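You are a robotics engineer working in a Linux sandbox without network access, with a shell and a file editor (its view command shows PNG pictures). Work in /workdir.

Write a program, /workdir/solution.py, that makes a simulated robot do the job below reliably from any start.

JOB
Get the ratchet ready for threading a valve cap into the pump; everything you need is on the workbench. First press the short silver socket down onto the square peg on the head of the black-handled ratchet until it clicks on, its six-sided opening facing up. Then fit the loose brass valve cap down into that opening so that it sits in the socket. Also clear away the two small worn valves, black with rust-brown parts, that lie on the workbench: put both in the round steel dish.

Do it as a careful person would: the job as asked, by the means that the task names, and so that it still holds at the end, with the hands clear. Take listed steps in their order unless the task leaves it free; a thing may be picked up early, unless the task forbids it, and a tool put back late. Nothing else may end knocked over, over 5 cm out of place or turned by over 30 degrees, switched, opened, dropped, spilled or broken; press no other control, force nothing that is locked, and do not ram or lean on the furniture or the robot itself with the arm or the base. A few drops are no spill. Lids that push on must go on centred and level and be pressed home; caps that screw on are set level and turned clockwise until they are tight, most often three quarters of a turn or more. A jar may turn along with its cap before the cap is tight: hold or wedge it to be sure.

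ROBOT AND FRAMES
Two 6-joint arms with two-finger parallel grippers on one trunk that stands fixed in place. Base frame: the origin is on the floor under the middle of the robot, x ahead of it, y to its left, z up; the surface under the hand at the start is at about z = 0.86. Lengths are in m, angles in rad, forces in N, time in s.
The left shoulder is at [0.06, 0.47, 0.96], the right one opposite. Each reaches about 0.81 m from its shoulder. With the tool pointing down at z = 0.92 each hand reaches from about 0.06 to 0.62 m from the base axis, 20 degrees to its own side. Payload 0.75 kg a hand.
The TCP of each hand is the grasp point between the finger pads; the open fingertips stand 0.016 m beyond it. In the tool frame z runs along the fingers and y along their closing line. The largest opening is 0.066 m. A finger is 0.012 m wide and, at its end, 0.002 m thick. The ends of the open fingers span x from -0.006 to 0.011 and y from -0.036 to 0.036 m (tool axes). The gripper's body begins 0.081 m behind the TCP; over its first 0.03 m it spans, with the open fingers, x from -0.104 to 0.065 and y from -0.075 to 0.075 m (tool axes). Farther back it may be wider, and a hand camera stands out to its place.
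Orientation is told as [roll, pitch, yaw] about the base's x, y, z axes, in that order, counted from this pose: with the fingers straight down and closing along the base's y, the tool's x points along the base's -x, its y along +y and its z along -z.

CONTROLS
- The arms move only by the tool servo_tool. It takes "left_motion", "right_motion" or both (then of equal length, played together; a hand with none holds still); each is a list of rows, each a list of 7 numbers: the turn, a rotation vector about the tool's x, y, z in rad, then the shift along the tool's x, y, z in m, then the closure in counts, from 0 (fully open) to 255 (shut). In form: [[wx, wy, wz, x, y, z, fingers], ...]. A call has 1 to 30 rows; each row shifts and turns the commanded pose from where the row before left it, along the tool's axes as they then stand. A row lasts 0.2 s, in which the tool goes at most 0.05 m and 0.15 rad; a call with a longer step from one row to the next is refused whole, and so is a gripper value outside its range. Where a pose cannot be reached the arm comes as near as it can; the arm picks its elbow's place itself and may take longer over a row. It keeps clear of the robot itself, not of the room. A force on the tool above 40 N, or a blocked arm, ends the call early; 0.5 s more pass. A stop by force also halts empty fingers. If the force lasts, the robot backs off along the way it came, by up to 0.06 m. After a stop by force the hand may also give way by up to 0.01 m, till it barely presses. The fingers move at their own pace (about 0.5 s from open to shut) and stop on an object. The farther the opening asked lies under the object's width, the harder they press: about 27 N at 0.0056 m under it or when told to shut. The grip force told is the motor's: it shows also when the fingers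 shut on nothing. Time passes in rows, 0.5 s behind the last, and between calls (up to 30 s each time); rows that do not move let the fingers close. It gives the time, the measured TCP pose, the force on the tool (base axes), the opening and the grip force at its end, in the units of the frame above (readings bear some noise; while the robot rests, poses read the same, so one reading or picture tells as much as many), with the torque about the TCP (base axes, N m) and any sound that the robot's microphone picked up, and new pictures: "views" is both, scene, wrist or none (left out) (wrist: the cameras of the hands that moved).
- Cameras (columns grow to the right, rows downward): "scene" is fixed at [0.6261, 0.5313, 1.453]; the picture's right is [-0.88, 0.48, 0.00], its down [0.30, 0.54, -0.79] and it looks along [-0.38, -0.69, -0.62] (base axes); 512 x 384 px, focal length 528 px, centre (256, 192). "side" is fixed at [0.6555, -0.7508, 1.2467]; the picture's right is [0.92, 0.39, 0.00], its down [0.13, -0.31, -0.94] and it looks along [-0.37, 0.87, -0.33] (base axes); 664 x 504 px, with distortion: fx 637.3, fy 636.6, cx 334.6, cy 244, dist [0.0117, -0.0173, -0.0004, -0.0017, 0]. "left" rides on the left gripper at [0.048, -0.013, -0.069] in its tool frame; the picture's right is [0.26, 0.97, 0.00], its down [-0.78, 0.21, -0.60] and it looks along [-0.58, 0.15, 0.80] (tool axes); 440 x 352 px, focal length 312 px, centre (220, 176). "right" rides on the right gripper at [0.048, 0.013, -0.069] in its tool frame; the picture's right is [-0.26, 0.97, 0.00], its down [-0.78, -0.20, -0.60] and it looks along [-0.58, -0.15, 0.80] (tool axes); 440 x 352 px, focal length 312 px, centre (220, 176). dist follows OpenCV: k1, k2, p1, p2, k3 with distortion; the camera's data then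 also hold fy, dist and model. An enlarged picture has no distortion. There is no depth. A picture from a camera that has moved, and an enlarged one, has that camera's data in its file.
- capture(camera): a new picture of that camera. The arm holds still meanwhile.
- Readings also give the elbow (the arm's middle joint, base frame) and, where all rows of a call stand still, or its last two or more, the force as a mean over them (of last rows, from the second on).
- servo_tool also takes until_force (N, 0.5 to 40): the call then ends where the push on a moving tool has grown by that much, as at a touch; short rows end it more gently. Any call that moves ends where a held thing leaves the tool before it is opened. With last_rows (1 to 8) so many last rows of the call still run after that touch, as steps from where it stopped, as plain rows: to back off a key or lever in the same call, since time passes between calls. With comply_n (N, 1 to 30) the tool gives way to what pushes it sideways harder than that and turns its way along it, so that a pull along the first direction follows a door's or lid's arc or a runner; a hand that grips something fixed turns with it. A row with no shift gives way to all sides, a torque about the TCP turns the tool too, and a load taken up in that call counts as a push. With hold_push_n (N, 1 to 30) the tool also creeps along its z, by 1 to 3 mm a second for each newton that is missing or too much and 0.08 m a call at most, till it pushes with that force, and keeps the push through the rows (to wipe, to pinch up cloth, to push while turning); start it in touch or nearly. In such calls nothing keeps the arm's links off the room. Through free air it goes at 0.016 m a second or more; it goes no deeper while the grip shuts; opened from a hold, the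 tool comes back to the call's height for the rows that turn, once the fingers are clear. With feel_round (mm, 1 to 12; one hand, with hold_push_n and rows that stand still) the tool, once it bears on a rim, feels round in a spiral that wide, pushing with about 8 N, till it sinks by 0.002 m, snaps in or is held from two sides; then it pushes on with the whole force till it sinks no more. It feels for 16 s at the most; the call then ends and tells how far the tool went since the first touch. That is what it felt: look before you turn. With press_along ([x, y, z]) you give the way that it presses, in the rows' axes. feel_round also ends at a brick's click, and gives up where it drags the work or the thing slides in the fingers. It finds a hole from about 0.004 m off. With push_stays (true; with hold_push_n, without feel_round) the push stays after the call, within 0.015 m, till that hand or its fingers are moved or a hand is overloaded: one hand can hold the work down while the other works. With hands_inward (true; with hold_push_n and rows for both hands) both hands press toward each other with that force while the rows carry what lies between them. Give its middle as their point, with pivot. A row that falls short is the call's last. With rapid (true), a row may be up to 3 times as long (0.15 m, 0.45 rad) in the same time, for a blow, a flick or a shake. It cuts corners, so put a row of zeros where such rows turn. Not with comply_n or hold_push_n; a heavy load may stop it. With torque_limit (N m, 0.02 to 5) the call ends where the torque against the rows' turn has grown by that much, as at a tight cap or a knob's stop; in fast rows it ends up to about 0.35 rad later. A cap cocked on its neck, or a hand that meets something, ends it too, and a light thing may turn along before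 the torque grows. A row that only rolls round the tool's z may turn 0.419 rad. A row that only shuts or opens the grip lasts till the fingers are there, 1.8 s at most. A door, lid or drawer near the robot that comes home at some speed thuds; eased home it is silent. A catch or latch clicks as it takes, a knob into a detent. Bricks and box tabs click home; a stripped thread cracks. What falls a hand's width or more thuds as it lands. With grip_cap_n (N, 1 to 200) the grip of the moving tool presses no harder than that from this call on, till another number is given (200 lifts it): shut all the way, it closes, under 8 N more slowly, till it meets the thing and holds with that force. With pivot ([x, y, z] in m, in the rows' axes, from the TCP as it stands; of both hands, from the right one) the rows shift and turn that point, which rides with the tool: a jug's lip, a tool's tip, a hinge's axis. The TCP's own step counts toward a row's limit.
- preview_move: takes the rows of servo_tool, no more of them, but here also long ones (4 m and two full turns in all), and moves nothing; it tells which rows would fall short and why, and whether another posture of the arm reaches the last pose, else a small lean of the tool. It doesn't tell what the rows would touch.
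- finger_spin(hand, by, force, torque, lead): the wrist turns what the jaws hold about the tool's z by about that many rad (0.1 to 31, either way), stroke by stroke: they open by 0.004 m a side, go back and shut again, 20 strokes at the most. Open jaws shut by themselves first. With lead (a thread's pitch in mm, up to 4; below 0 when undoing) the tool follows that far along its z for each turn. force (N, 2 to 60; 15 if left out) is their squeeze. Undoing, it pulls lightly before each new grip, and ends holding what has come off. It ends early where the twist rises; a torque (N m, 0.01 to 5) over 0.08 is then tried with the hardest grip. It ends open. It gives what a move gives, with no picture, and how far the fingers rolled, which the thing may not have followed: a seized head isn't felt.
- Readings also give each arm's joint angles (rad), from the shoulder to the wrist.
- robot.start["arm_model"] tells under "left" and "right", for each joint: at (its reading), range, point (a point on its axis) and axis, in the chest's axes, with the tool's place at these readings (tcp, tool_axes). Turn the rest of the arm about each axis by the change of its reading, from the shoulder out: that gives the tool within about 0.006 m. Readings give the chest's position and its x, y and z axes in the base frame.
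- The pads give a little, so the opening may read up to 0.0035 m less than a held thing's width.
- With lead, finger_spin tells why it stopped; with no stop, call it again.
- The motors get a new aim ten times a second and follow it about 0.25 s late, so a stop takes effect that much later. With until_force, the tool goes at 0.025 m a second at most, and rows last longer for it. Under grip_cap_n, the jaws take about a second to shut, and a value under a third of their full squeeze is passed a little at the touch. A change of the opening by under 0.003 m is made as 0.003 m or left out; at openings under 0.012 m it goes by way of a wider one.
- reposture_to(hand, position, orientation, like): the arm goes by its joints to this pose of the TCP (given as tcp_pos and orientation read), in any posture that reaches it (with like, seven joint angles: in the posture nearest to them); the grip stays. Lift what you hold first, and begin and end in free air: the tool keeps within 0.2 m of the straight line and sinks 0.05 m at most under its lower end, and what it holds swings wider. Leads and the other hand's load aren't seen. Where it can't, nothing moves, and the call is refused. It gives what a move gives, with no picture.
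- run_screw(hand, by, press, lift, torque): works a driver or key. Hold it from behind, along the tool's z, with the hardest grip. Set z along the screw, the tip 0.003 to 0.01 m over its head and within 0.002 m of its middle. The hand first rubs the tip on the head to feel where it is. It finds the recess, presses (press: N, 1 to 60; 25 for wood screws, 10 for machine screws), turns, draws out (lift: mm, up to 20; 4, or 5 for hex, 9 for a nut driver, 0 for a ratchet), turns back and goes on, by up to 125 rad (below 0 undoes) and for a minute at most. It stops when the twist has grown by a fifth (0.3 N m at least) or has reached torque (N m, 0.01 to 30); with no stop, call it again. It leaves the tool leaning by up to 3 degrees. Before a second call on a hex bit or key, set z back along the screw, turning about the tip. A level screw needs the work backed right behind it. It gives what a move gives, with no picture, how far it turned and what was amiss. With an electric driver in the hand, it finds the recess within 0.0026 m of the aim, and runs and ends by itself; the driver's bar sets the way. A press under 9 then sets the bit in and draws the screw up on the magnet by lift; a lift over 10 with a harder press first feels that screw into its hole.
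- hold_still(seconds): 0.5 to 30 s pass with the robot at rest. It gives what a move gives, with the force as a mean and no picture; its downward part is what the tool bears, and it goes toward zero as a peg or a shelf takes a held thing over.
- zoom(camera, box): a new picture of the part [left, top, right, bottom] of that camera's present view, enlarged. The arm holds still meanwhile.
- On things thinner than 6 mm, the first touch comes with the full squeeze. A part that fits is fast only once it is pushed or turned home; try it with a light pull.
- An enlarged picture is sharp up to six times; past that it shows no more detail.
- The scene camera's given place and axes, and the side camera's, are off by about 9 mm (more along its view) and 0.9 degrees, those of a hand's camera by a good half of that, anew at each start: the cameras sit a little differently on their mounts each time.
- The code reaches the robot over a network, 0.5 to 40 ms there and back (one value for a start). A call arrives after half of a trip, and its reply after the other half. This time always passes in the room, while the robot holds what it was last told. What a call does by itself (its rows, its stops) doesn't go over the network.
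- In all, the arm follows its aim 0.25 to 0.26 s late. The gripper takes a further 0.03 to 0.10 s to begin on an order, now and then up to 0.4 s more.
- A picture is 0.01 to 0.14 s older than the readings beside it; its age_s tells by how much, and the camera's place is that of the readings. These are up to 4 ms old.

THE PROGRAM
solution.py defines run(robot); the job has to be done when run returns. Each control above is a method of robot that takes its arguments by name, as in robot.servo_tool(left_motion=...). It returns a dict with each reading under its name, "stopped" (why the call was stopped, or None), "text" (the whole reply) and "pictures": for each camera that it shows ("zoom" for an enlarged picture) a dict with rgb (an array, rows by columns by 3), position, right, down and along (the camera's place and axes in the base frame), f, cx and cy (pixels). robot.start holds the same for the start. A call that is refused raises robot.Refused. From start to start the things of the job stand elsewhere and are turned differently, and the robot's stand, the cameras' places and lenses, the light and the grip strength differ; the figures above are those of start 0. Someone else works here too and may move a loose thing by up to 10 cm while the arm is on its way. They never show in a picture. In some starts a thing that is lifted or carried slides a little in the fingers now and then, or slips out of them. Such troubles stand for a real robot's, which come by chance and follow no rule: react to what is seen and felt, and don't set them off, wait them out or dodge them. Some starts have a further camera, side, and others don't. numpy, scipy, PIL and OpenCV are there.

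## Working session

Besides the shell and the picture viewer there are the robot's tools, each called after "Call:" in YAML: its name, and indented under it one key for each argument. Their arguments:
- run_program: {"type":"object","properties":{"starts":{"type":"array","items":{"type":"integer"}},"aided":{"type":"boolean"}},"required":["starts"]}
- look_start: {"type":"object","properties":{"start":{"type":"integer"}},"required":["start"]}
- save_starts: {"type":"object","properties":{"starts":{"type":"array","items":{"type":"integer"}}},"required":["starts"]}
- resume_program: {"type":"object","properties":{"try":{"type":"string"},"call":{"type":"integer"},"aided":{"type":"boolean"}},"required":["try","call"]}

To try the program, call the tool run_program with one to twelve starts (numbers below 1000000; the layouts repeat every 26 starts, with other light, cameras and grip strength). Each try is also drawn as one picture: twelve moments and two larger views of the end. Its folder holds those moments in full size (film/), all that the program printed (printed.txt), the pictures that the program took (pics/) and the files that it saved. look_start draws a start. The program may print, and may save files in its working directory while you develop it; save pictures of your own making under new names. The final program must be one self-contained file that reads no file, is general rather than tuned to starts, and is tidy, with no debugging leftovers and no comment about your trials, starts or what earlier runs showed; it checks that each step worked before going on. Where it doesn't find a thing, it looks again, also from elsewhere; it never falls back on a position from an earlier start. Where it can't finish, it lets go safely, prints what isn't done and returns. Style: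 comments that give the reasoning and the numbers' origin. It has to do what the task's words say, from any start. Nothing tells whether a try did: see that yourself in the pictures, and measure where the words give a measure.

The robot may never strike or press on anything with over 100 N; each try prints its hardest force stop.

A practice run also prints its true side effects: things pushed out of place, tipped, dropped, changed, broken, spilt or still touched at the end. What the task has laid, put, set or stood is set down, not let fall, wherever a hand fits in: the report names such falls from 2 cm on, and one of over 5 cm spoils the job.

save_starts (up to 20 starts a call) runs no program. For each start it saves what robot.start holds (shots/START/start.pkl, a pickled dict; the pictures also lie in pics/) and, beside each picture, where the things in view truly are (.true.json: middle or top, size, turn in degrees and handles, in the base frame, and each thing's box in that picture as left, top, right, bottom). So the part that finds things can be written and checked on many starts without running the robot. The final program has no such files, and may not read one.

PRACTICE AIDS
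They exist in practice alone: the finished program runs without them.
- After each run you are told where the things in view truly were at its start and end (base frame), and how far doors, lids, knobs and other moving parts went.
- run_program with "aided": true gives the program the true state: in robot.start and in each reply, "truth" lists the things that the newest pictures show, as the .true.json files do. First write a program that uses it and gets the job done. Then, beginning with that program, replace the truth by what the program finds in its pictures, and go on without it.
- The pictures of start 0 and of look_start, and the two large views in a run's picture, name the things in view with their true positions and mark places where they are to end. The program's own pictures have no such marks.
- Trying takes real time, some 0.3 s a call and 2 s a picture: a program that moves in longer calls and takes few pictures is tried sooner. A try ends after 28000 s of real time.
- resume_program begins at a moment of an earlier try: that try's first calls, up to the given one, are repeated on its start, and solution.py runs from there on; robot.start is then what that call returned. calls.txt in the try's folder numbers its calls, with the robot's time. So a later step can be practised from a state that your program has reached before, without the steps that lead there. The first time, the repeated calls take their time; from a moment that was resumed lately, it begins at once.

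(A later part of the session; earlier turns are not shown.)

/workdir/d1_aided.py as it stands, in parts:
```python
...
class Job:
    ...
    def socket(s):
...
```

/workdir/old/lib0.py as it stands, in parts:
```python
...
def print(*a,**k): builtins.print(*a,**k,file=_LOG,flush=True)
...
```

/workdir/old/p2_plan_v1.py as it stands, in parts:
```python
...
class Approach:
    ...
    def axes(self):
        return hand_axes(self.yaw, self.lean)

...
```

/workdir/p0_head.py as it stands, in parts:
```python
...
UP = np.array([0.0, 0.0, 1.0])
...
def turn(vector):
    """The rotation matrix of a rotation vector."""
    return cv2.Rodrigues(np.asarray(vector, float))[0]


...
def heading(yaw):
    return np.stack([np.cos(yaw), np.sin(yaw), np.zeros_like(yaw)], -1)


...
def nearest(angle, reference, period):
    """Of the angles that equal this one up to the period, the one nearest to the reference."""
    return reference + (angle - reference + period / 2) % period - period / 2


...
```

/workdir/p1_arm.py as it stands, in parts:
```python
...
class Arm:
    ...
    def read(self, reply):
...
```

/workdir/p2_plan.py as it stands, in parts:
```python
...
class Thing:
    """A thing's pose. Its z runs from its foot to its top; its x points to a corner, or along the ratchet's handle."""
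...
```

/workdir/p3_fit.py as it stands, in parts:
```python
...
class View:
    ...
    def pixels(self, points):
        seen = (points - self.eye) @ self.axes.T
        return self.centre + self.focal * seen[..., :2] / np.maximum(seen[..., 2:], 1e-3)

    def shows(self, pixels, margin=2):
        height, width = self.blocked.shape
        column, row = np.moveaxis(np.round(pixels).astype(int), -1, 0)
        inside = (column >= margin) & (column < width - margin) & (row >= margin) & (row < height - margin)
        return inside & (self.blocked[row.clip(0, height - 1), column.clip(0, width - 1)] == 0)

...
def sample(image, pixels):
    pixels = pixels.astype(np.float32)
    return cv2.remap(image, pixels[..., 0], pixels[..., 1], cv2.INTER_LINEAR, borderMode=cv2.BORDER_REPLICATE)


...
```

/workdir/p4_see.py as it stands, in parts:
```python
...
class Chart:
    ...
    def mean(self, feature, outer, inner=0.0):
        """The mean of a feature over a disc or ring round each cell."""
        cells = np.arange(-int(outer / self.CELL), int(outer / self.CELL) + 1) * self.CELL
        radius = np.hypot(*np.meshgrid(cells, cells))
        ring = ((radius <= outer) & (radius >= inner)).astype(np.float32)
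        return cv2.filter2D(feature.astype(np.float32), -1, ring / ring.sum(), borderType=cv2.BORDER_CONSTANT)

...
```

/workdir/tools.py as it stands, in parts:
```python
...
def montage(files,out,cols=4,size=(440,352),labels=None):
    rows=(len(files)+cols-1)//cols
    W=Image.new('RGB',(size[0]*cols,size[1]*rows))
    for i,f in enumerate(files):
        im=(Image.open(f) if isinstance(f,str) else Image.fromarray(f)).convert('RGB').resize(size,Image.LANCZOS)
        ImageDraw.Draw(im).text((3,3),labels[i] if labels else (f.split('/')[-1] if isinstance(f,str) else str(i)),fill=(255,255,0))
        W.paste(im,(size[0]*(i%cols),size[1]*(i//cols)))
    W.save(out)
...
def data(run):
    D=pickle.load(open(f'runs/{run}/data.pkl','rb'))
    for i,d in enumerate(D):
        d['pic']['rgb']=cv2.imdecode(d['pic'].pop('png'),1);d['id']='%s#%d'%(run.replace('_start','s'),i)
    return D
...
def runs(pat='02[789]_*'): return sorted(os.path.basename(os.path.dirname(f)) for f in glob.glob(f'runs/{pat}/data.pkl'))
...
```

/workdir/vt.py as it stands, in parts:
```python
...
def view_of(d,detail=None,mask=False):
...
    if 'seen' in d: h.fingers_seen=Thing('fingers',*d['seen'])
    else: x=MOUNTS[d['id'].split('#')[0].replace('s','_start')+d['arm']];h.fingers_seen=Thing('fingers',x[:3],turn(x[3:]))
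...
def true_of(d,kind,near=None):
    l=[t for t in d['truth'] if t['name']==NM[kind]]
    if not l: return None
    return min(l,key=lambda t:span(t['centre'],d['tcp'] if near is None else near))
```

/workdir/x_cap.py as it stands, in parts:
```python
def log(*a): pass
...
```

```bash
cd /workdir && cat p6_job.py
```

```text
# ---------------------------------------------------------------- handling parts

class Handler(Bench):
    """Takes parts up and sets them down."""

    SPOTS = np.array([[x, y, BENCH] for x in np.arange(0.31, 0.48, 0.02) for y in np.arange(-0.32, 0.33, 0.02)])

    def grasps(self, part):
        """The ways to take a part, the best first: across it if it lies, and a cap by its flats."""
        if 0.7 < part.tilt < 2.4:
            yaws = bearing(part.axis) + np.array([0, np.pi])
        else:
            yaws = part.yaw + np.arange(6) * np.pi / 3 if part.kind == "cap" else YAWS
        leans = LEANS[LEANS > -0.2] if part.tilt < 0.7 else LEANS
        return ways_to(self.hands, part.hold(), yaws, leans, KINDS[part.kind].width + APPROACH, self.things(part))

    def fetch(self, find, goals, but=(), leans=(-1, 1)):
        """Take up the part that find gives, in a way that can bring it to one of its goals; return the hand.

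        If there is no good way, because the part has fallen over or is too far off, it is first set down anew.
        """
        for detours in range(4):
            part = find()
            ways, direct, tried = self.grasps(part), None, set()
            for way in ways:
                # The goals come in several yaws, so that of the ways with one hand and lean only the best counts.
                lean = round(lean_of(way.axes), 2)
                if leans[0] < lean < leans[1] and (way.hand, lean) not in tried and not (direct and way.cost > direct.cost):
                    tried.add((way.hand, lean))
                    end = delivery(way.hand, part.seen_from(way.tcp, way.axes), goals(part), self.things(part, *but))
                    direct = cheapest([direct, end and replace(way, cost=way.cost + end.cost)])
            detour = cheapest(replace(way, cost=way.cost + 4 + 10 * detours + min(
                unrest(part.turned(hand_axes(0, lean) @ way.axes.T)) for lean in LEANS)) for way in ways)
            way = cheapest([direct, detour])
            log('fetch', brief(part), 'direct', way_text(direct), 'detour', way_text(detour))  #D
            if not way:
                raise Setback(f"the {part.kind} is out of reach")
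            self.grasp(way, part)
            if way is direct:
                return way.hand
            self.set_aside(way.hand)
        raise Setback("a part cannot be brought into a good place")

    def grasp(self, way, part):
        """Come down along the fingers, looking and correcting on the way; shut; lift; see how the part is held."""
        hand, tcp, axes, kind = way.hand, way.tcp, way.axes, part.kind
        back = 0.04 * axes[:, 2] / axes[2, 2]

        def aim(radius):
            nonlocal part, tcp, axes
            seen = confirmed(hand.sight(part, radius))
            if kind == "cap" or part.tilt > 0.7:
                axes = turn(turn_vector(seen.axes @ part.axes.T)[2] * UP) @ axes
            before, part, tcp = tcp, seen, seen.hold() - axes @ HOLD
            return np.linalg.norm(tcp - before)

        self.park(but=hand)
        hand.fingers(KINDS[kind].width + APPROACH)
        self.move(hand, tcp + back, axes)
        if aim(0.025) > 0.01:
            hand.follow([(tcp + back, axes)])
            aim(0.01)
        hand.follow([(tcp + share * back, axes) for share in (1, 0.7, 0.4, 0.1)])
        hand.place(tcp, axes, 0.0015, 2)
        if aim(0.006) > 0.0015:
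            hand.place(tcp, axes, 0.0015, 2)
        hand.fingers(0)
        log('  opening', hand.opening)  #D
        if not -0.006 < hand.opening - KINDS[kind].width < 0.005:       # ribs and corners make a few millimetres
            hand.fingers(KINDS[kind].width + APPROACH)
            raise Setback(f"the fingers did not close on the {kind}")
        hand.load = part
        if kind == "socket":
            self.socket = None
        if kind == "cap":
            self.cap = None
        hand.shift(0.012 * UP, 0.004)
        hand.measure_load()

    def set_down(self, way):
        """From above the goal, lower what the hand holds until it rests, and let go."""
        way.hand.shift(way.tcp + HEIGHT_DOUBT * UP - way.hand.tcp, 0.012)
        way.hand.lower(way.tcp, way.axes, HEIGHT_DOUBT)
        way.hand.release()

    def set_aside(self, hand):
        """Put what the hand holds on a free spot: upright if the wrist allows, and within reach of the next step."""
        others = self.things()
        gaps = np.min([thing.extent(self.SPOTS)[0] for thing in others], axis=0)
        free = [not self.in_dish(Thing("spot", spot)) for spot in self.SPOTS] & (gaps > 0.03)
        costs = ((0.06 - gaps).clip(0) / 0.015) ** 2 + (np.hypot(*(self.SPOTS - hand.tcp)[:, :2].T) / 0.3) ** 2
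        target = (self.dish if hand.held.kind == "valve" else self.ratchet).foot
        finishers = [other for other in self.hands if span(other.shoulder, target) < 0.6] or self.hands
        goals = []
        for lean in LEANS:
            part = hand.held.turned(hand_axes(0, lean))
            # Standing a part up takes a steep lean, for which it has to be well within the arm's reach.
            takers, reach = (finishers, 0.54) if part.tilt < 0.7 else ([hand], 0.42)
            excess = np.min([np.hypot(*(self.SPOTS - taker.shoulder)[:, :2].T) for taker in takers], axis=0) - reach
            total = unrest(part) + costs + (excess.clip(0) / 0.03) ** 2
            goals += [(total[spot], part.turned(turn(yaw * UP)).resting(self.SPOTS[spot]))
                      for spot in np.flatnonzero(free)[np.argsort(total[free])[:40:2]] for yaw in YAWS[::2]]
        way = delivery(hand, hand.held, goals, others)
        if not way:
            raise Setback("there is no room to set a part down")
        log('aside', way_text(way), brief(way.goal))  #D
        self.move(hand, way.tcp + 0.02 * UP, way.axes)
        hand.measure_load()
        goal = hand.load.resting(np.r_[way.goal.middle[:2], BENCH])
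        self.set_down(Way(hand, *carrying(hand.held, goal), 0.0))
        self.leads.append(Thing(goal.kind, np.r_[goal.middle[:2], BENCH], score=1.1))

    def let_go(self):
        """After a setback, set down whatever a hand still holds."""
        for hand in self.hands:
            for tries_left in (2, 1, 0):
                try:
                    if hand.held:
                        hand.fingers(0)
                    if not hand.held or hand.opening < 0.004:
                        hand.held = None
                    elif hand.held.kind == "socket" and hand.clicked:
                        hand.release()
                    elif tries_left:
                        self.set_aside(hand)
                    else:
                        hand.lower(hand.tcp - (hand.load.hull()[:, 2].min() - BENCH) * UP, hand.axes, HEIGHT_DOUBT)
                        hand.release()
                except Setback as setback:
                    print(f"While letting go: {setback}.")

    def line_up(self, hand, target, pose):
        """Bring what the hand holds to a few millimetres over the peg or the socket; return that as it is seen there.

        pose gives the TCP and axes for a height over the target. The load hides much of what is straight under it,
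        so the target is measured from aside: first from afar, then from close by on either side. The error in the
        camera's turn misplaces it opposite ways in those two, so their mean is taken, and trimmed from above.
        """
        shape = HALF_HIDDEN[target.kind]

        def vantage(offsets, radius):
            """The first of these offsets (aside, back, up) from which the most of the target shows, and its pose."""
            outlook, choices = hand.outlook(), []
            for aside, back, height in offsets:
                tcp, axes = pose(target, height)
                across = heading(bearing(axes[:, 1]))
                tcp = tcp + aside * across + back * np.cross(UP, across)
                ring = target.at(0.032 if target.kind == "socket" else 0.027) + (0.013 + radius / 2) * heading(YAWS)
                shown = outlook.shows(outlook.pixels((ring - tcp) @ axes)).mean()
                if hand.posture(tcp, axes) is not None:
                    choices.append((shown - 6 * np.linalg.norm([aside, back, height]), aside, tcp, axes))
            return max(choices, key=lambda choice: choice[0], default=None)

        def sight(offsets, radius, travel):
            choice = vantage(offsets, radius)
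            if not choice:
                return None
            _, aside, tcp, axes = choice
            log('    vantage', mm(tcp - pose(target, 0)[0]), round(choice[0], 2))  #D
            self.move(hand, tcp, axes) if travel else hand.shift(tcp - hand.tcp, 0.015)
            hand.measure_load()
            seen = hand.sight(target, radius, radius > 0.02, shape)
            NOW['sightings'].append(seen)  #D
            return seen if seen.score > SURE[seen.kind] else None

        NOW['sightings'] = []  #D
        backs = np.arange(-0.04, 0.031, 0.005)
        seen = (sight(product([0.045, 0.06, 0.075], backs, [0.025]), 0.03, True)
                or sight(product([-0.045, -0.06, -0.075], backs, [0.025]), 0.03, True))
        if not seen:
            raise Setback(f"the {target.kind} is not where it was")
        target = seen
        left, right = (sight(product(side * np.arange(0.02, 0.046, 0.005), backs, [0.012]), 0.01, False) or seen for side in (1, -1))
        target = replace(left, foot=(left.foot + right.foot) / 2).turned(turn(turn_vector(right.axes @ left.axes.T) / 2))
        NOW['sightings'].append(target)  #D
        sight(product([0], backs, np.arange(0.012, 0.04, 0.004)), 0.008, False)
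        hand.follow([pose(target, 0.012)])
        hand.measure_load()
        if not hand.held.score:
            raise Setback(f"the {hand.held.kind} cannot be made out between the fingers")
        view = hand.close_up(target, 0.003)
        seen = search(view, shape, [target], 0.006, TRIM, view.axes[2])
        show('trim', view, seen, target, shape)  #D
        target = seen if seen.score > SURE[seen.kind] else target
        hand.place(*pose(target, 0.005))
        return target


# ---------------------------------------------------------------- the job

class Job(Handler):
    ATTEMPTS = 7

    def __init__(self, robot):
        super().__init__(robot)
        self.keys = []          # the flats to try as lying over a side of the socket's square hole, as angles from its x

    def persist(self, task):
        """Work at a task, with a fresh look round after each setback; tell whether it is done."""
        for attempt in range(self.ATTEMPTS):
            try:
                if attempt or not self.surveys:
                    self.survey()
                task()
                return True
            except Setback as setback:
                print(f"Looking again: {setback}.")
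                log('SETBACK', setback)  #D
                self.let_go()
        return False

    def prepare_ratchet(self):
        for _ in range(6):
            stage = self.examine_ratchet()
            if stage == "bare" or not any(hand.clicked for hand in self.hands):
                self.mount_socket()
            elif stage != "cap in":
                self.seat_cap()
            else:
                return
        raise Setback("the ratchet is still not ready")

    def clear_valves(self):
        for _ in range(4):
            self.examine_dish()
            if len(self.stored) >= 2:
                return
            self.store_valve()
        raise Setback("the valves are still not both in the dish")

    def find_socket(self):
        """The socket, with its key read if it stands: only two of its six flats line up with its square hole."""
        socket, view = (self.socket, None) if self.socket else self.find("socket")
        eyes, votes = ([view.eye], engraving_votes(view, socket)) if view else ([], np.zeros(6))
        while socket.tilt < 0.7 and votes.max() < 1.5 and len(eyes) < 3:
            hand = self.inspect(socket.foot, eyes)
            socket = confirmed(hand.sight(socket, 0.03))
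            eyes.append(hand.view.eye)
            votes += engraving_votes(hand.view, socket)
        log('  votes', votes.round(1))  #D
        ranking = (np.argsort(-np.maximum(votes[:3], votes[3:])) + 0.5) * np.pi / 3
        self.keys = ranking[[0, 0, 1, 2] if votes.max() > 1.5 else [0, 1, 2, 0]]
        self.socket = self.socket and socket
        return socket

    def mount_socket(self):
        """Take the socket, from the bench or from where it sits loose on the peg, and press it on until it clicks."""
        self.peg = self.peg or Thing("peg", self.ratchet.foot)

        def goals(socket, rank=0):
            yaws = np.arange(4) * np.pi / 2 - self.keys[rank] if socket.tilt < 0.7 else []
            return [(0, Thing("socket", self.peg.at(PEG_TOP), self.peg.axes @ turn(yaw * UP))) for yaw in yaws]

        # The hand leans a further 20 degrees for the fitting, which the wrist allows only from a modest lean.
        hand = self.fetch(self.find_socket, goals, [self.ratchet], leans=(0.14, 0.42))
        for rank in range(len(self.keys)):
            way = delivery(hand, hand.held, goals(hand.load, rank), self.things(self.ratchet))
            if not way or not -0.05 < lean_of(way.axes) < 0.55:
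                raise Setback("the socket has turned too far in the fingers")
            log('thread', rank, way_text(way))  #D
            hand.clicked = False
            if self.thread_socket(hand, self.keys[rank], way.goal.yaw):
                hand.press(33)      # the catch takes 19 to 27 N
            if hand.clicked:
                self.socket = hand.load
                hand.release()
                return
            hand.ease()
            hand.shift((self.peg.at(PEG_TOP + 0.01)[2] - hand.load.foot[2]) * UP, 0.003)
            hand.measure_load()
        raise Setback("the socket does not go onto the peg")

    def thread_socket(self, hand, key, yaw):
        """Work the socket's hole onto the peg; tell whether it has gone in.

        The fit is too close to be aimed at. So the socket is tilted toward the robot and slid outward along the
        peg's diagonal, until the peg's near corner catches in the hole's, which centres it; then it is righted.
        """
        tilt, stroke = 0.35, 0.0055
        outward = nearest(self.peg.yaw + np.pi / 4, bearing(self.peg.foot - hand.shoulder), np.pi / 2)

        def pose(peg, height, along=-stroke, share=1.0):
            diagonal = nearest(np.pi / 4, outward - peg.yaw, np.pi / 2)
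            axes = turn(-share * tilt * heading(diagonal + np.pi / 2)) @ turn(nearest(-key, yaw - peg.yaw, np.pi / 2) * UP)
            foot = peg.at(PEG_TOP) + height * UP + along * heading(peg.yaw + diagonal)
            return carrying(hand.held, Thing("socket", foot, peg.axes @ axes))

        self.peg = peg = self.line_up(hand, self.peg, pose)
        self.ratchet = replace(self.ratchet, foot=np.r_[peg.foot[:2], BENCH])
        trace('hover', hand, peg, PEG_TOP, outward)  #D
        # The socket touches 1 mm down. It should slide with hardly any push, or it would drag the ratchet along.
        if hand.lower(*pose(peg, -0.002), step=0.0018):
            peg = replace(peg, foot=peg.foot + (hand.load.foot[2] + 0.001 - peg.at(PEG_TOP)[2]) * UP)
            log('     early touch')  #D
        trace('touch', hand, peg, PEG_TOP, outward)  #D
        for part in np.arange(-3, 5).reshape(2, 4) / 4:
            hand.follow([pose(peg, -0.002, along) for along in stroke * part])
        trace('slid', hand, peg, PEG_TOP, outward)  #D
        for part in np.arange(11, -1, -1).reshape(4, 3) / 12:
            hand.follow([pose(peg, -0.008 + 0.004 * share, stroke, share) for share in part])
        hand.measure_load()
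        trace('righted', hand, peg, PEG_TOP, outward)  #D
        view = hand.close_up(peg, 0.003)
        under = replace(peg, foot=np.r_[hand.load.foot[:2], peg.foot[2]])
        show('under', view, search(view, HALF_HIDDEN["peg"], [under], 0.008, TRIM, view.axes[2]), under, HALF_HIDDEN["peg"])  #D
        return hand.load.foot[2] < peg.at(PEG_TOP - 0.002)[2]

    def seat_cap(self):
        """Take the cap, from the bench or from where it has caught on the socket, and lower it into the socket."""
        rim = KINDS["socket"].height

        def goals(cap):
            yaws = np.arange(6) * np.pi / 3 if cap.tilt < 0.7 else []
            return [(0, Thing("cap", self.socket.at(rim), self.socket.axes @ turn(yaw * UP))) for yaw in yaws]

        def pose(socket, height):
            axes = socket.axes @ turn(nearest(0, way.goal.yaw - socket.yaw, np.pi / 3) * UP)
            return carrying(hand.held, Thing("cap", socket.at(rim) + height * UP, axes))

        hand = self.fetch(lambda: self.cap or self.find("cap")[0], goals, [self.ratchet, self.socket])
        for _ in range(3):
            way = delivery(hand, hand.held, goals(hand.load), self.things(self.ratchet, self.socket))
            if not way or not -0.2 < lean_of(way.axes) < 0.85:
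                raise Setback("the cap has turned too far in the fingers")
            log('seat', way_text(way))  #D
            self.socket = self.line_up(hand, self.socket, pose)
            trace('hover', hand, self.socket, rim, 0)  #D
            hand.lower(*pose(self.socket, -SOCKET_DEPTH), 0.002)
            trace('down', hand, self.socket, rim, 0)  #D
            # The cap's shoulder would catch on the rim at 7 mm; past 10 mm it is in.
            if hand.load.foot[2] < self.socket.at(rim - 0.01)[2]:
                self.cap = hand.load
                hand.release()
                return
            hand.ease()
            hand.shift(0.018 * UP, 0.004)
            hand.measure_load()
        raise Setback("the cap does not go into the socket")

    def store_valve(self):
        # Spots 25 mm from the middle leave room for the fingers, both toward the wall and toward the other valve.
        spots = np.r_[self.dish.foot[:2], BENCH + DISH_FLOOR] + 0.025 * heading(np.arange(6) * np.pi / 3)
        spots = [spot for spot in spots if all(span(spot, valve.foot) > 0.02 for valve in self.stored)]

        def goals(valve):
            return [(sum((0.02 / span(spot, other.foot)) ** 2 * 10 for other in self.stored),
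                     valve.turned(turn(yaw * UP)).resting(spot)) for spot in spots for yaw in YAWS[::2]]

        hand = self.fetch(lambda: self.find("valve")[0], goals)
        way = delivery(hand, hand.held, goals(hand.load), self.things())
        if not way:
            raise Setback("the dish is out of reach")
        log('store', way_text(way), brief(way.goal))  #D
        self.move(hand, way.tcp + 0.04 * UP, way.axes)
        moved = (confirmed(locate(hand.look(), self.dish, 0.025, shape=DISH_CLOSE)).foot - self.dish.foot) * [1, 1, 0]
        hand.follow([(way.tcp + moved + 0.04 * UP, way.axes)])
        self.set_down(replace(way, tcp=way.tcp + moved))


def run(robot):
    job = Job(robot)
    ready = job.persist(job.prepare_ratchet)
    cleared = job.persist(job.clear_valves)
    ready = ready and job.persist(job.prepare_ratchet)      # the valves were taken from close by: see that all still holds
    job.persist(job.park)
    if not ready:
        print("Not done: " + ("the cap is not in the socket." if any(hand.clicked for hand in job.hands)
                              else "the socket is not on the ratchet, and so the cap is not in it."))
    if not cleared:
        print(f"Not done: only {len(job.stored)} of the two valves seen in the dish.")
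    if ready and cleared:
        print("Done: the socket has clicked on, the cap sits in it, and both valves are in the dish.")
```

```bash
cd /workdir && cat t_press.py && python3 t_press.py | tail -60; cat vt.py; cat rs.py; cat lg.sh; cat sv.py; ls runs | tail -20
```

```text
exec(open('vt.py').read())
import re
for r in runs('03[1238]_*')+runs('04*'):
    L=open(f'runs/{r}/log.txt').read().split('\n');D=pickle.load(open(f'runs/{r}/data.pkl','rb'))
    cur=[];last=None;op=None
    for l in L+['']:
        m=re.search(r'#(\d+) load ',l)
        if ' opening' in l: op=l.split()[-1]
        if ' press ' in l:
            v=[float(x) for x in re.findall(r'-?\d+\.?\d*',l)];cur.append(v[1:7]+['True' in l])
        elif cur and 'HEARD' not in l:
            f=[f for f in D[last]['fits'] if f[0]=='load'][-1];d=D[last];t=Thing('socket',f[2],f[3]).seen_from(d['tcp'],d['axes'])
            tip=(np.array([0,0,FINGERTIP])-t.foot)@t.axis;off=np.cross(np.array([0,0,FINGERTIP])-t.foot,t.axis)[1]
            C=np.array(cur);print(r,'tip %.1f off %.1f'%(tip*1e3,off*1e3),'op',op,'drop',(C[0,2]-C[:,2]).round(),'F',C[:,5].round(),bool(C[-1,6]));cur=[]
        if m: last=int(m[1])
031_start0 tip 14.1 off -2.5 op 0.0317 drop [0. 0. 3. 4.] F [ 0.  7.  9. 13.] True
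031_start1 tip 12.1 off -0.6 op 0.0284 drop [ 0.  0.  0.  0.  2.  3.  7. 10.] F [-1.  8. 10. 13. 18. 17. 22. 23.] True
031_start3 tip 13.7 off -1.7 op 0.0278 drop [0. 0. 0. 0. 0.] F [ 5.  5. 12. 20. 19.] True
031_start4 tip 14.7 off -0.2 op 0.0278 drop [0. 0. 0. 0. 0. 2.] F [ 2.  8. 10. 17. 21. 21.] True
031_start5 tip 14.3 off -1.8 op 0.0308 drop [0. 0. 1. 1. 4.] F [ 2.  7.  8. 14. 14.] True
031_start8 tip 12.3 off 0.4 op 0.028 drop [0. 0. 0. 0. 2.] F [ 1. 10. 14. 13. 19.] True
032_start11 tip 14.9 off -3.0 op 0.0316 drop [0. 0. 0. 0. 1.] F [ 0.  4. 11. 14. 22.] True
032_start12 tip 13.7 off -2.0 op 0.0281 drop [0. 0. 0. 1. 1. 2.] F [ 4.  7. 10. 18. 17. 19.] True
032_start13 tip 12.8 off -0.7 op 0.0317 drop [0. 0. 0. 1. 2.] F [-2.  4. 14. 15. 15.] True
032_start15 tip 14.6 off -0.7 op 0.0276 drop [0. 0. 0. 0. 1.] F [ 4. 16. 19. 16. 23.] True
032_start16 tip 14.0 off 0.2 op 0.028 drop [ 0.  0.  0.  0.  0.  4. 24. 24. 24.] F [ 3.  8. 14. 16. 22. 20. 17. 20. 21.] False
032_start17 tip 13.8 off -2.9 op 0.0317 drop [0. 0. 0. 0. 2.] F [ 4.  7. 15. 19. 16.] True
032_start7 tip 13.5 off -3.5 op 0.0282 drop [0. 0. 0. 2.] F [ 3.  9. 10. 19.] True
032_start9 tip 13.7 off -2.0 op 0.031 drop [0. 0. 1.] F [ 6.  7. 18.] True
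033_start10 tip 17.7 off -3.1 op 0.0279 drop [0. 0. 0. 0. 0. 1.] F [ 4.  9.  6. 16. 18. 29.] True
033_start12 tip 13.2 off -0.7 op 0.0308 drop [ 0.  0.  0.  1. 10. 11. 14. 18. 24.] F [ 5. 16. 15. 15. 17. 19. 21. 19. 25.] True
033_start13 tip 14.8 off 1.1 op 0.0279 drop [0. 0. 0. 0. 0. 2.] F [ 0.  6. 18. 19. 19. 20.] True
033_start16 tip 11.8 off -3.3 op 0.028 drop [ 0.  0.  0.  0.  5. 21. 21. 21.] F [11. 14. 21. 22. 20. 21. 27. 29.] False
033_start16 tip 10.3 off 0.5 op 0.028 drop [ 0.  0.  2.  2. 18. 18. 19. 21. 22.] F [ 9. 16. 19. 22. 17. 19. 22. 25. 29.] False
033_start16 tip -10.2 off 3.6 op 0.028 drop [0. 3. 6. 6. 6. 6. 6. 6. 6.] F [ 7.  5.  6. 17. 19. 24. 24. 32. 26.] False
033_start16 tip 10.1 off 3.9 op 0.0283 drop [0. 2. 2. 3. 3. 6.] F [ 1.  2.  7. 18. 18. 20.] True
033_start6 tip 13.0 off -1.3 op 0.0316 drop [0. 0. 0. 1.] F [ 9.  8. 12. 19.] True
038_start16 tip 11.0 off -1.4 op 0.0283 drop [0. 1. 1. 2. 2. 4. 5. 8.] F [-0.  4. 15. 18. 18. 14. 22. 23.] True
038_start9 tip 13.1 off -1.7 op 0.0304 drop [0. 0. 0. 1. 2.] F [-0.  7. 12. 14. 22.] True
040_start13 tip 12.5 off -1.5 op 0.0317 drop [ 0.  0.  0.  0.  1.  3.  5. 22. 22.] F [ 6. 15. 16. 20. 22. 25. 28. 25. 26.] False
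040_start13 tip 13.1 off -1.4 op 0.0317 drop [0. 0. 0. 0. 0. 2.] F [ 2.  5.  9. 11. 19. 21.] True
040_start16 tip 9.8 off 0.3 op 0.0283 drop [0. 4. 4. 4. 5. 6. 8.] F [ 6.  6. 14. 13. 13. 17. 23.] True
040_start19 tip 12.7 off -1.1 op 0.0307 drop [ 0.  0.  1.  2. 11. 14. 18. 18. 18.] F [ 7.  8. 14. 14. 11. 17. 16. 25. 26.] False
040_start19 tip 14.8 off -1.6 op 0.0318 drop [0. 0. 0. 1. 2.] F [ 2.  6. 14. 19. 15.] True
040_start6 tip 15.7 off -0.6 op 0.0315 drop [0. 0. 1. 2.] F [ 1.  8. 13. 12.] True
from tools import *
def log(*a): print(*a)
def mm(v): return (np.array(v)*1e3).round(1)
_show=show
def show(*a): pass
exec(''.join(open(f).read() for f in ('p0_head.py','p1_arm.py','p2_plan.py','p3_fit.py','p4_see.py')))
np.set_printoptions(legacy='1.25',suppress=True,linewidth=200,precision=2)
def draw(view,items,box=None,scale=2,gain=1.0):
    im=np.clip(view.rgb*gain,0,255).astype(np.uint8)
    if box is None: box=(0,0,im.shape[1],im.shape[0])
    M=np.float32([[scale,0,-scale*box[0]],[0,scale,-scale*box[1]]])
    im=cv2.warpAffine(im,M,(int(scale*(box[2]-box[0])),int(scale*(box[3]-box[1]))),flags=cv2.INTER_CUBIC)
    for k,fit in enumerate(items):
        _,px,_=SHAPES[fit.kind].outline(view,fit.axes,fit.foot)
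        for p in px: cv2.circle(im,tuple(np.round((p-box[:2])*scale*8).astype(int).clip(-99999,99999).tolist()),8,[(255,0,0),(0,255,255),(0,255,0)][k%3],-1,cv2.LINE_AA,3)
    return im
def crop(view,items,size=220,m=1.25,gain=1.3):
    f=items[0];_,px,_=SHAPES[f.kind].outline(view,f.axes,f.foot);c=(px.min(0)+px.max(0))/2;h=np.ptp(px,axis=0).max()/2*m
    b=np.r_[c-h,c+h];return draw(view,items,b,size/(b[2]-b[0]),gain)
MOUNTS=pickle.load(open('mounts.pkl','rb'))
def view_of(d,detail=None,mask=False):
    h=Hand.__new__(Hand);h.held=d['held'] and Thing(*d['held']);h.opening=d['opening']
    if 'seen' in d: h.fingers_seen=Thing('fingers',*d['seen'])
    else: x=MOUNTS[d['id'].split('#')[0].replace('s','_start')+d['arm']];h.fingers_seen=Thing('fingers',x[:3],turn(x[3:]))
    return h.view_of(d['pic'],d['tcp'],d['axes'],(detail or Hand.DETAIL)*d['depth'] if 'depth' in d else np.inf,mask)
NM={'socket':'wrench socket','cap':'brass valve cap','valve':'worn valve','dish':'steel parts dish','peg':'ratchet wrench drive','ratchet':'ratchet wrench drive'}
def true_of(d,kind,near=None):
    l=[t for t in d['truth'] if t['name']==NM[kind]]
    if not l: return None
    return min(l,key=lambda t:span(t['centre'],d['tcp'] if near is None else near))
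import sys,glob,re
for r in sorted(glob.glob(f'runs/{sys.argv[1]}_*'),key=lambda s:int(s.split('start')[1])):
    try: L=open(r+'/log.txt').read().split('\n')
    except FileNotFoundError: print(r,'no log');continue
    ev=[]
    for l in L:
        t=l[:5].strip()
        if 'SETBACK' in l: ev.append(t+':'+l.split('SETBACK')[1][:60].strip())
        elif ' thread ' in l: ev.append('T'+l.split()[2])
        elif ' seat ' in l: ev.append('S')
        elif ' store ' in l: ev.append('V')
        elif ' aside ' in l: ev.append('a')
        elif 'Error' in l or 'Traceback' in l: ev.append('CRASH '+l[:100])
        elif 'HEARD' in l and 'snap' not in l: ev.append('('+l.split('heard:')[1].strip()[:20]+')')
        elif ' END ' in l: ev.append(l.strip())
    print(r[5:],' '.join(ev))
#!/bin/bash
# run from to
awk -v a=$2 -v b=$3 '$1>=a && $1<=b' runs/${1/_/_start}/log.txt | grep -vE "locate dish|calib" | sed -E 's/ +/ /g; s/off true/off/; s/\. / /g; s/\.\]/]/g' | cut -c1-${4:-170}
import sys
exec(open('vt.py').read())
def shape_of(f): return {'head':CAP_HEAD,'out':MOUNTED_OUTSIDE,'on':MOUNTED,'close':DISH_CLOSE}.get(f[7]) or SHAPES[f[1]]
def pic(d,size=330,full=False,only=None,gain=1.2):
    v=view_of(d,1e9);fits=[f for f in d['fits'] if not only or f[1] in only]
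    px=[shape_of(f).outline(v,f[3],f[2])[1] for f in fits]
    if full or not px or 'depth' in d: b=np.array([0,-44,440,396.])
    else: P=np.vstack(px);c=(P.min(0)+P.max(0))/2;h=np.ptp(P,axis=0).max()/2*1.3;b=np.r_[c-h,c+h]
    s=size/(b[2]-b[0]);raw=draw(v,[],b,s,gain);im=raw.copy()
    for k,p in enumerate(px):
        for q in p: cv2.circle(im,tuple(np.round((q-b[:2])*s*8).astype(int).clip(-99999,99999).tolist()),7,[(255,0,0),(0,255,255),(0,255,0)][k%3],-1,cv2.LINE_AA,3)
    return im,d['id']+' '+' '.join('%s%.2f'%(f[1],f[4]) for f in fits)
if __name__=='__main__':
    out=[];run=None
    for a in sys.argv[1:]:
        if '_' in a: D=data(a.replace('_','_start') if 'start' not in a else a)
        else: out.append(pic(D[int(a.rstrip('f'))],full=a.endswith('f')))
    montage([o[0] for o in out],'m.png',min(4,len(out)),(330,330),[o[1] for o in out])
033_start10
033_start12
033_start13
033_start16
033_start6
033_start9
034_start12
034_start13
034_start9
035_start13
036_start9
037_start9
038_start16
038_start9
039_start16
040_start13
040_start16
040_start19
040_start6
041_start16
```

```bash
cd /workdir && cat t_eng.py; cat tools.py | head -60; grep -h votes runs/03[2-9]_*/log.txt runs/04*/log.txt | tail -40
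```

```text
exec(open('vt.py').read())
L=pickle.load(open('sockv.pkl','rb'))
def votes2(view, socket,mode):
    around = np.radians(np.arange(0, 360, 4))
    outward = heading(around) @ socket.axes.T
    heights = np.array([0.0155, 0.0165, 0.0255, 0.0265, 0.0195, 0.0205, 0.0215, 0.0225])
    points = socket.foot + heights[:, None, None] * socket.axis + 0.015 * outward
    sight = view.eye - points[-1]
    seen = ((sight * outward).sum(1) > 0.25 * np.linalg.norm(sight, axis=1)) & view.shows(view.pixels(points)).all(0)
    level = np.log(sample(view.rgb, view.pixels(points)).mean(2) + 10)
    a,b=level[4:].mean(0)-level[:2].mean(0),level[4:].mean(0)-level[2:4].mean(0)
    ridge=np.minimum(a,b)
    if mode: ridge=np.maximum(ridge,np.minimum(-a,-b))
    votes = (ridge / 0.1).clip(0, 1) - 0.2
    return np.array([votes[seen & (np.abs(nearest(around - flat, 0, 2 * np.pi)) < 0.62)].sum() for flat in (np.arange(6) + 0.5) * np.pi / 3])
for d,a,b,sc in L:
    foot,axes=(a,b) if a.shape==(3,) else (b,a)
    v=view_of(d);s=Thing('socket',foot,axes);t=true_of(d,'socket')
    k=np.degrees(s.yaw)-t['yaw']
    print(d['id'],d['tag'][:5],'%.2f %4.0f'%(sc,k),votes2(v,s,0).round().astype(int),votes2(v,s,1).round().astype(int))
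import json,glob,pickle,numpy as np
def truth(s):
    out={}
    for f in sorted(glob.glob(f'shots/{s}/pics/*.true.json')):
        for t in json.load(open(f))['things']:
            out[(t['name'],tuple(t['centre']))]=t
    return list(out.values())
def start(s): return pickle.load(open(f'shots/{s}/start.pkl','rb'))
from PIL import Image, ImageDraw
def montage(files,out,cols=4,size=(440,352),labels=None):
    rows=(len(files)+cols-1)//cols
    W=Image.new('RGB',(size[0]*cols,size[1]*rows))
    for i,f in enumerate(files):
        im=(Image.open(f) if isinstance(f,str) else Image.fromarray(f)).convert('RGB').resize(size,Image.LANCZOS)
        ImageDraw.Draw(im).text((3,3),labels[i] if labels else (f.split('/')[-1] if isinstance(f,str) else str(i)),fill=(255,255,0))
        W.paste(im,(size[0]*(i%cols),size[1]*(i//cols)))
    W.save(out)
import cv2
def loadpic(f):
    j=json.load(open(f.replace('.png','.json')));j={k:(np.array(v) if isinstance(v,list) else v) for k,v in j.items()}
    j['rgb']=np.array(Image.open(f).convert('RGB'));return j
def pr(p,X):
    d=np.asarray(X)-p['position'];z=d@p['along']
    return np.stack([p['cx']+p['f']*(d@p['right'])/z,p['cy']+p['f']*(d@p['down'])/z],-1)
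def topview(p,c,half,n=500):
    g=np.linspace(half,-half,n);X=np.stack(np.broadcast_arrays(c[0]+g[:,None],c[1]+g[None,:],c[2]),-1)
    uv=pr(p,X).astype(np.float32)-0.5
    return cv2.remap(p['rgb'],uv[...,0],uv[...,1],cv2.INTER_LINEAR)
def data(run):
    D=pickle.load(open(f'runs/{run}/data.pkl','rb'))
    for i,d in enumerate(D):
        d['pic']['rgb']=cv2.imdecode(d['pic'].pop('png'),1);d['id']='%s#%d'%(run.replace('_start','s'),i)
    return D
def show(D,out='m.png',cols=4,size=(440,352)): montage([d['pic']['rgb'] for d in D],out,cols,size,[d['id']+' '+d['tag'] for d in D])
import os
def runs(pat='02[789]_*'): return sorted(os.path.basename(os.path.dirname(f)) for f in glob.glob(f'runs/{pat}/data.pkl'))
def alldata(pat='02[789]_*'): return [d for r in runs(pat) for d in data(r)]
   42   votes [-3.  -5.  -3.6 -4.4 -0.7  3.7]
   28   votes [ 0.   1.9 13.4  1.2  0.   0. ]
   59   votes [ 0.8 11.2 -0.8 -0.8  0.   0. ]
   34   votes [-0.6 -3.6 -1.8 12.4  3.2  0. ]
   42   votes [-0.8 -3.6 -0.4 13.8  1.5  0. ]
   52   votes [-2.5 -7.  -5.2 -4.  -2.8  0. ]
  104   votes [-1.6 -3.6 -2.6  0.   0.   0. ]
  143   votes [ 0.   3.7 -3.5 -2.   0.   0. ]
  197   votes [ 0.   1.2 -1.7 -3.6 -1.2  0. ]
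  260   votes [ 0.  -0.2 -2.8 -1.8  0.   0. ]
  351   votes [ 0.   0.  -3.  -3.6 -0.6  0. ]
  405   votes [-3.1 -5.4 -4.2 -4.7 -3.6 -0.8]
   54   votes [ 7.5  0.3 -3.8 -3.8 -2.8 -1.1]
  115   votes [ 3.9  2.4  0.   0.   0.  -2.2]
   41   votes [ 0.  -2.6 -3.6 -4.4 -0.8  3.8]
  219   votes [ 0.  -2.8 -3.8 -4.2 -0.6  3.2]
  455   votes [ 0.   0.   0.  -2.8 -0.5  3.6]
   45   votes [-2.6 -3.6  1.4 11.1  1.2  0. ]
   92   votes [ 0.   0.   4.  12.  -0.8  0. ]
  167   votes [-0.2 -0.5 13.1  3.2  0.   0. ]
  281   votes [ 0.  -2.7 -3.4 -2.   0.   0. ]
  336   votes [-3.4  1.8 14.4  1.   0.  -1. ]
  419   votes [ 0.   2.  13.4 -0.1 -3.6 -1.8]
   46   votes [ 0.   0.   3.2 13.8  1.4  0. ]
  237   votes [ 0.   0.   2.4  6.8  0.5 -0.2]
  399   votes [ 0.   0.   4.   0.4 -3.2 -0.2]
  454   votes [ 0.   0.  -0.3 -3.6 -3.   0. ]
  490   votes [ 0.8 10.   2.1  2.6  0.   0. ]
  527   votes [ 0.   5.3 -0.6 -1.2  0.   0. ]
  567   votes [ 2.4  6.  -1.1 -1.   0.   0. ]
  607   votes [ 0.   0.  -1.8 -3.5 -2.8  0. ]
   57   votes [-2.6 -6.2 -4.4 -4.  -3.6 -1. ]
   47   votes [ 0.   0.   3.2 13.4  0.2  0. ]
   56   votes [-2.1 -3.5 -3.8 -3.8 -2.8 -1.6]
  171   votes [ 0.   0.   7.3  1.3 -1.6  0. ]
   56   votes [-2.8 -6.2 -4.2 -3.8 -3.6 -1.1]
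   45   votes [-1.2 -3.6 -0.5 11.8  1.4  0. ]
  166   votes [ 0.   8.8  1.1 -1.4  0.   0. ]
  209   votes [ 0.  -1.8 -0.6  8.4  0.   0. ]
   45   votes [-1.6 -3.5  0.3  4.6  1.6  0. ]
```

```bash
cd /workdir && cat > t_unwrap.py <<'EOF'
exec(open('vt.py').read())
def unwrap(view,socket,n=240):
    around=np.arange(n)*2*np.pi/n
    outward=heading(around)@socket.axes.T
    hs=np.arange(0.0275,0.0125,-0.0004)
    pts=socket.foot+hs[:,None,None]*socket.axis+0.015*outward
    sight=view.eye-pts[len(hs)//2]
    seen=((sight*outward).sum(1)>0.15*np.linalg.norm(sight,axis=1))&view.shows(view.pixels(pts)).all(0)
    return sample(view.rgb,view.pixels(pts))*seen[None,:,None],seen
def items(pats):
    for pat in pats:
        for r in runs(pat):
            for d in data(r):
                for f in d['fits']:
                    if f[1]=='socket' and f[0]=='locate' and f[4]>0.45 and f[3][2,2]>0.95 and f[7] is None and 'depth' in d:
                        t=true_of(d,'socket') if d['truth'] else None
                        if t: yield d,Thing('socket',f[2],f[3],f[4]),t
if __name__=='__main__':
    rows=[];lab=[]
    for d,s,t in items(['03[89]_*','04*']):
        v=view_of(d,mask=True)
        k=np.radians(t['yaw'])-s.yaw;k=round(k/(np.pi/6))*np.pi/6
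        s=replace(s,axes=s.axes@turn(k*UP))
        im,seen=unwrap(v,s);rows.append(im.clip(0,255).astype(np.uint8));lab.append(d['id']+' %.0f'%np.degrees(k))
    print(len(rows))
    montage(rows,'m.png',4,(400,62),lab)
EOF
python3 t_unwrap.py
```

```text
39
```

View /workdir/m.png

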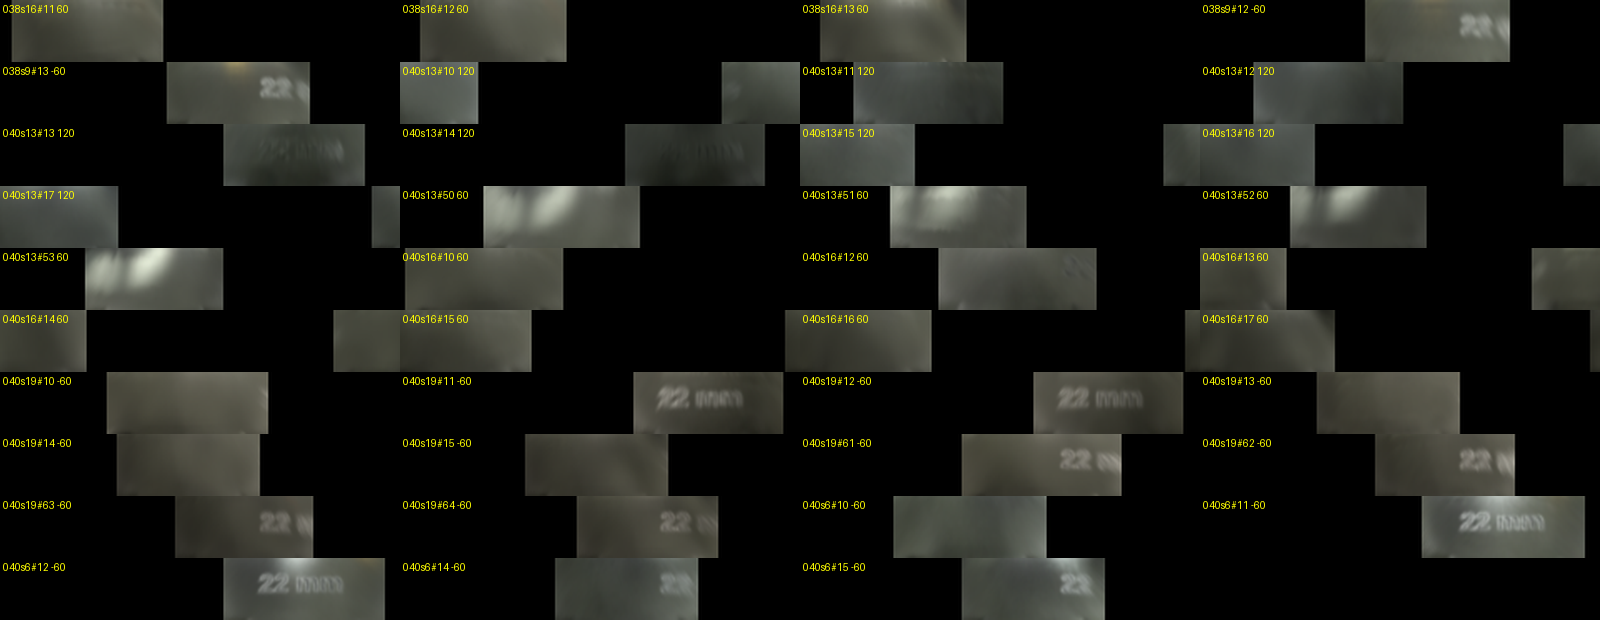

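```bash
cd /workdir && cat > t_eng2.py <<'EOF'
exec(open('t_unwrap.py').read().split("if __name__")[0])
def tex(view,socket,s1=0.8,s2=2.5):
    around=np.radians(np.arange(0,360,1.5));outward=heading(around)@socket.axes.T
    hs=np.arange(0.014,0.0271,0.0005)
    pts=socket.foot+hs[:,None,None]*socket.axis+0.015*outward
    sight=view.eye-pts[len(hs)//2]
    seen=((sight*outward).sum(1)>0.25*np.linalg.norm(sight,axis=1))&view.shows(view.pixels(pts)).all(0)
    level=np.log(sample(view.rgb,view.pixels(pts)).mean(2)+10)
    fine=np.abs(cv2.GaussianBlur(level,(0,0),s1,sigmaY=1)-cv2.GaussianBlur(level,(0,0),s2,sigmaY=1))
    band=(hs>0.0192)&(hs<0.0233);lo=hs<0.0172;hi=hs>0.0252
    out=[]
    for flat in (np.arange(6)+0.5)*np.pi/3:
        m=seen&(np.abs(nearest(around-flat,0,2*np.pi))<0.6)
        out.append((m.sum(),fine[band][:,m].mean()*1e3,fine[lo][:,m].mean()*1e3,fine[hi][:,m].mean()*1e3) if m.sum()>8 else None)
    return out
for d,s,t in items(['03[89]_*','04*']):
    v=view_of(d,mask=True)
    k=np.radians(t['yaw'])-s.yaw;k=round(k/(np.pi/6))*np.pi/6
    s=replace(s,axes=s.axes@turn(k*UP))
    print(d['id'],' | '.join('%s%d n%d %.1f %.1f %.1f'%('*' if i==4 else '',i,*o) for i,o in enumerate(tex(v,s)) if o))
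EOF
python3 t_eng2.py
```

```text
038s16#11 0 n30 3.2 3.4 7.2 | 1 n45 1.8 2.0 8.1 | 2 n14 2.3 2.8 9.4
038s16#12 0 n25 2.6 3.1 9.0 | 1 n45 2.1 2.7 3.4 | 2 n16 1.2 2.0 1.8
038s16#13 0 n26 2.4 4.4 5.3 | 1 n45 3.1 2.5 5.6 | 2 n17 5.4 4.5 14.3
038s9#12 2 n18 2.8 5.2 2.4 | 3 n45 12.8 2.0 3.2 | *4 n21 36.1 3.1 2.2
038s9#13 2 n18 2.8 4.8 3.8 | 3 n45 13.8 1.9 5.3 | *4 n23 40.0 3.3 7.7
040s13#10 0 n44 2.2 3.7 3.4 | 5 n45 5.8 4.5 4.9
040s13#11 1 n43 2.8 3.2 4.5 | 2 n37 4.8 7.8 7.9
040s13#12 1 n43 2.5 4.2 3.7 | 2 n37 3.0 5.6 3.8
040s13#13 3 n20 8.6 6.7 3.9 | *4 n45 15.3 7.5 4.8 | 5 n12 31.9 6.1 2.6
040s13#14 3 n19 5.8 6.8 4.9 | *4 n45 14.0 9.2 5.6 | 5 n12 24.2 7.2 1.7
040s13#15 0 n45 3.1 3.3 5.8 | 1 n25 2.2 2.3 2.9 | 5 n19 7.0 6.0 9.0
040s13#16 0 n45 3.3 2.8 5.2 | 1 n25 2.2 2.2 2.5 | 5 n19 3.2 5.3 5.7
040s13#17 0 n45 2.4 3.3 6.2 | 1 n28 2.0 2.8 5.2 | 5 n15 5.6 6.1 6.6
040s13#50 1 n27 13.1 5.5 17.9 | 2 n45 9.6 2.7 13.3 | 3 n20 4.1 4.0 10.4
040s13#51 1 n21 11.8 4.2 22.4 | 2 n45 6.1 3.3 11.2 | 3 n10 4.2 5.3 10.9
040s13#52 1 n21 19.7 2.7 31.2 | 2 n45 7.9 2.2 14.7 | 3 n10 2.5 7.0 8.9
040s13#53 1 n26 19.1 5.1 27.5 | 2 n45 10.1 3.0 15.6 | 3 n10 2.1 5.7 11.1
040s16#10 0 n34 1.4 2.3 3.7 | 1 n45 1.3 2.2 4.4 | 2 n14 1.6 1.0 4.6
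040s16#12 2 n34 2.4 5.5 3.8 | 3 n45 3.8 4.8 3.1 | *4 n14 9.5 3.6 3.6
040s16#13 0 n45 3.9 5.2 6.4 | 5 n37 5.1 6.0 5.8
040s16#14 0 n45 3.3 4.5 3.4 | 5 n37 3.0 4.5 3.3
040s16#15 0 n45 3.3 3.1 9.5 | 1 n35 2.2 3.5 3.5
040s16#16 0 n45 2.5 3.4 4.7 | 1 n35 1.8 3.1 3.5
040s16#17 0 n43 4.7 4.2 5.8 | 1 n37 4.1 3.8 9.8
040s19#10 1 n13 2.0 6.1 3.3 | 2 n45 2.0 3.0 3.0 | 3 n37 2.5 3.2 2.3
040s19#11 3 n16 38.1 3.7 7.3 | *4 n45 38.6 2.8 4.2 | 5 n26 25.9 7.2 10.1
040s19#12 3 n16 32.4 3.4 6.4 | *4 n45 35.4 3.3 2.5 | 5 n25 21.2 6.5 5.5
040s19#13 2 n45 3.4 3.0 5.1 | 3 n31 2.5 3.9 1.8
040s19#14 2 n45 2.7 2.8 3.3 | 3 n31 2.4 3.5 2.6
040s19#15 2 n42 2.4 2.8 3.4 | 3 n37 3.7 5.3 5.6
040s19#61 2 n21 2.1 4.9 3.3 | 3 n45 10.3 3.0 2.9 | *4 n29 34.5 3.3 3.3
040s19#62 2 n10 6.0 5.2 6.6 | 3 n45 14.5 3.3 2.6 | *4 n23 50.2 3.6 3.3
040s19#63 2 n10 4.6 6.8 7.2 | 3 n45 12.4 3.7 4.0 | *4 n23 46.7 3.3 4.6
040s19#64 2 n11 3.7 8.9 4.6 | 3 n45 11.2 4.2 3.6 | *4 n27 34.6 4.9 7.4
040s6#10 1 n20 4.4 5.4 5.2 | 2 n45 3.2 5.0 4.4 | 3 n23 2.6 5.3 6.3
040s6#11 3 n24 31.7 7.2 9.8 | *4 n45 30.0 2.4 6.4 | 5 n27 16.0 3.6 4.0
040s6#12 3 n24 30.0 4.7 6.6 | *4 n45 29.4 2.6 10.4 | 5 n27 14.0 3.5 3.4
040s6#14 2 n23 3.2 5.8 4.6 | 3 n45 12.3 3.6 5.7 | *4 n14 24.4 1.9 4.9
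040s6#15 2 n21 3.1 4.7 5.6 | 3 n45 13.9 3.4 8.1 | *4 n20 34.2 5.7 17.8
```

```bash
cd /workdir && grep -H "righted" runs/03[3-9]_*/log.txt runs/04*/log.txt | sed -E 's/runs\///; s/\/log.txt:/ /; s/ +/ /g' | cut -c1-110
```

```text
033_start10 89 righted 2.1 0.5 -9.2 | true -0 -0 -7 tilt 0 yaw 0
033_start12 453 righted 6.0 1.2 -2.0 | true -2 -0 1 tilt 6 yaw -16
033_start12 484 righted 5.0 0.0 -2.9 | true -1 0 1 tilt 1 yaw 28
033_start12 509 righted 5.4 0.7 -2.4 | true -1 -1 1 tilt 1 yaw -31
033_start12 534 righted 5.6 1.0 -3.7 | true -0 -0 -0 tilt 2 yaw -4
033_start13 158 righted 3.2 3.6 -8.9 | true -0 0 -4 tilt 0 yaw 2
033_start16 95 righted 8.0 3.9 -0.4 | true -0 -4 1 tilt 1 yaw -0
033_start16 275 righted 7.3 1.8 0.9 | true 1 -4 1 tilt 2 yaw -3
033_start16 329 righted 4.6 -1.6 -10.6 | true 23 26 -13 tilt 3 yaw 12
033_start16 511 righted 3.8 2.3 -6.8 | true 1 -1 -2 tilt 2 yaw 1
033_start6 461 righted 2.7 -1.1 -5.9 | true 1 -1 -8 tilt 1 yaw 0
033_start9 92 righted 6.7 -3.5 3.0 | true -2 -0 -0 tilt 6 yaw 14
033_start9 122 righted 5.0 -2.9 1.1 | true -0 -2 1 tilt 1 yaw 1
033_start9 147 righted 4.4 -3.9 1.2 | true -3 -1 1 tilt 1 yaw -31
033_start9 181 righted 5.8 -5.3 1.0 | true -2 -1 1 tilt 1 yaw 28
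033_start9 289 righted 6.0 -3.6 2.4 | true -0 -1 1 tilt 6 yaw 9
033_start9 326 righted 6.5 -4.5 1.6 | true -2 -1 1 tilt 1 yaw -7
033_start9 350 righted 6.1 -4.2 0.2 | true 1 -3 1 tilt 12 yaw 41
038_start16 117 righted 3.8 2.9 -7.5 | true 0 -0 -4 tilt 2 yaw 0
038_start9 107 righted 5.4 -1.8 -1.8 | true -0 -1 1 tilt 1 yaw -0
038_start9 137 righted 5.9 -1.0 -7.7 | true -1 -1 -5 tilt 1 yaw -0
040_start13 107 righted 5.5 1.0 -3.5 | true -0 -2 1 tilt 3 yaw -30
040_start13 217 righted 5.9 -0.6 -7.7 | true -0 -0 -6 tilt 0 yaw 1
040_start16 105 righted 5.0 2.7 -7.4 | true -1 -0 -2 tilt 1 yaw -0
040_start19 93 righted 3.9 0.4 -5.7 | true -0 -0 -4 tilt 1 yaw -3
040_start19 258 righted 3.6 0.9 -8.9 | true 1 -1 -6 tilt 1 yaw -0
040_start6 98 righted 2.5 -1.7 -6.6 | true -0 1 -8 tilt 3 yaw 2
```

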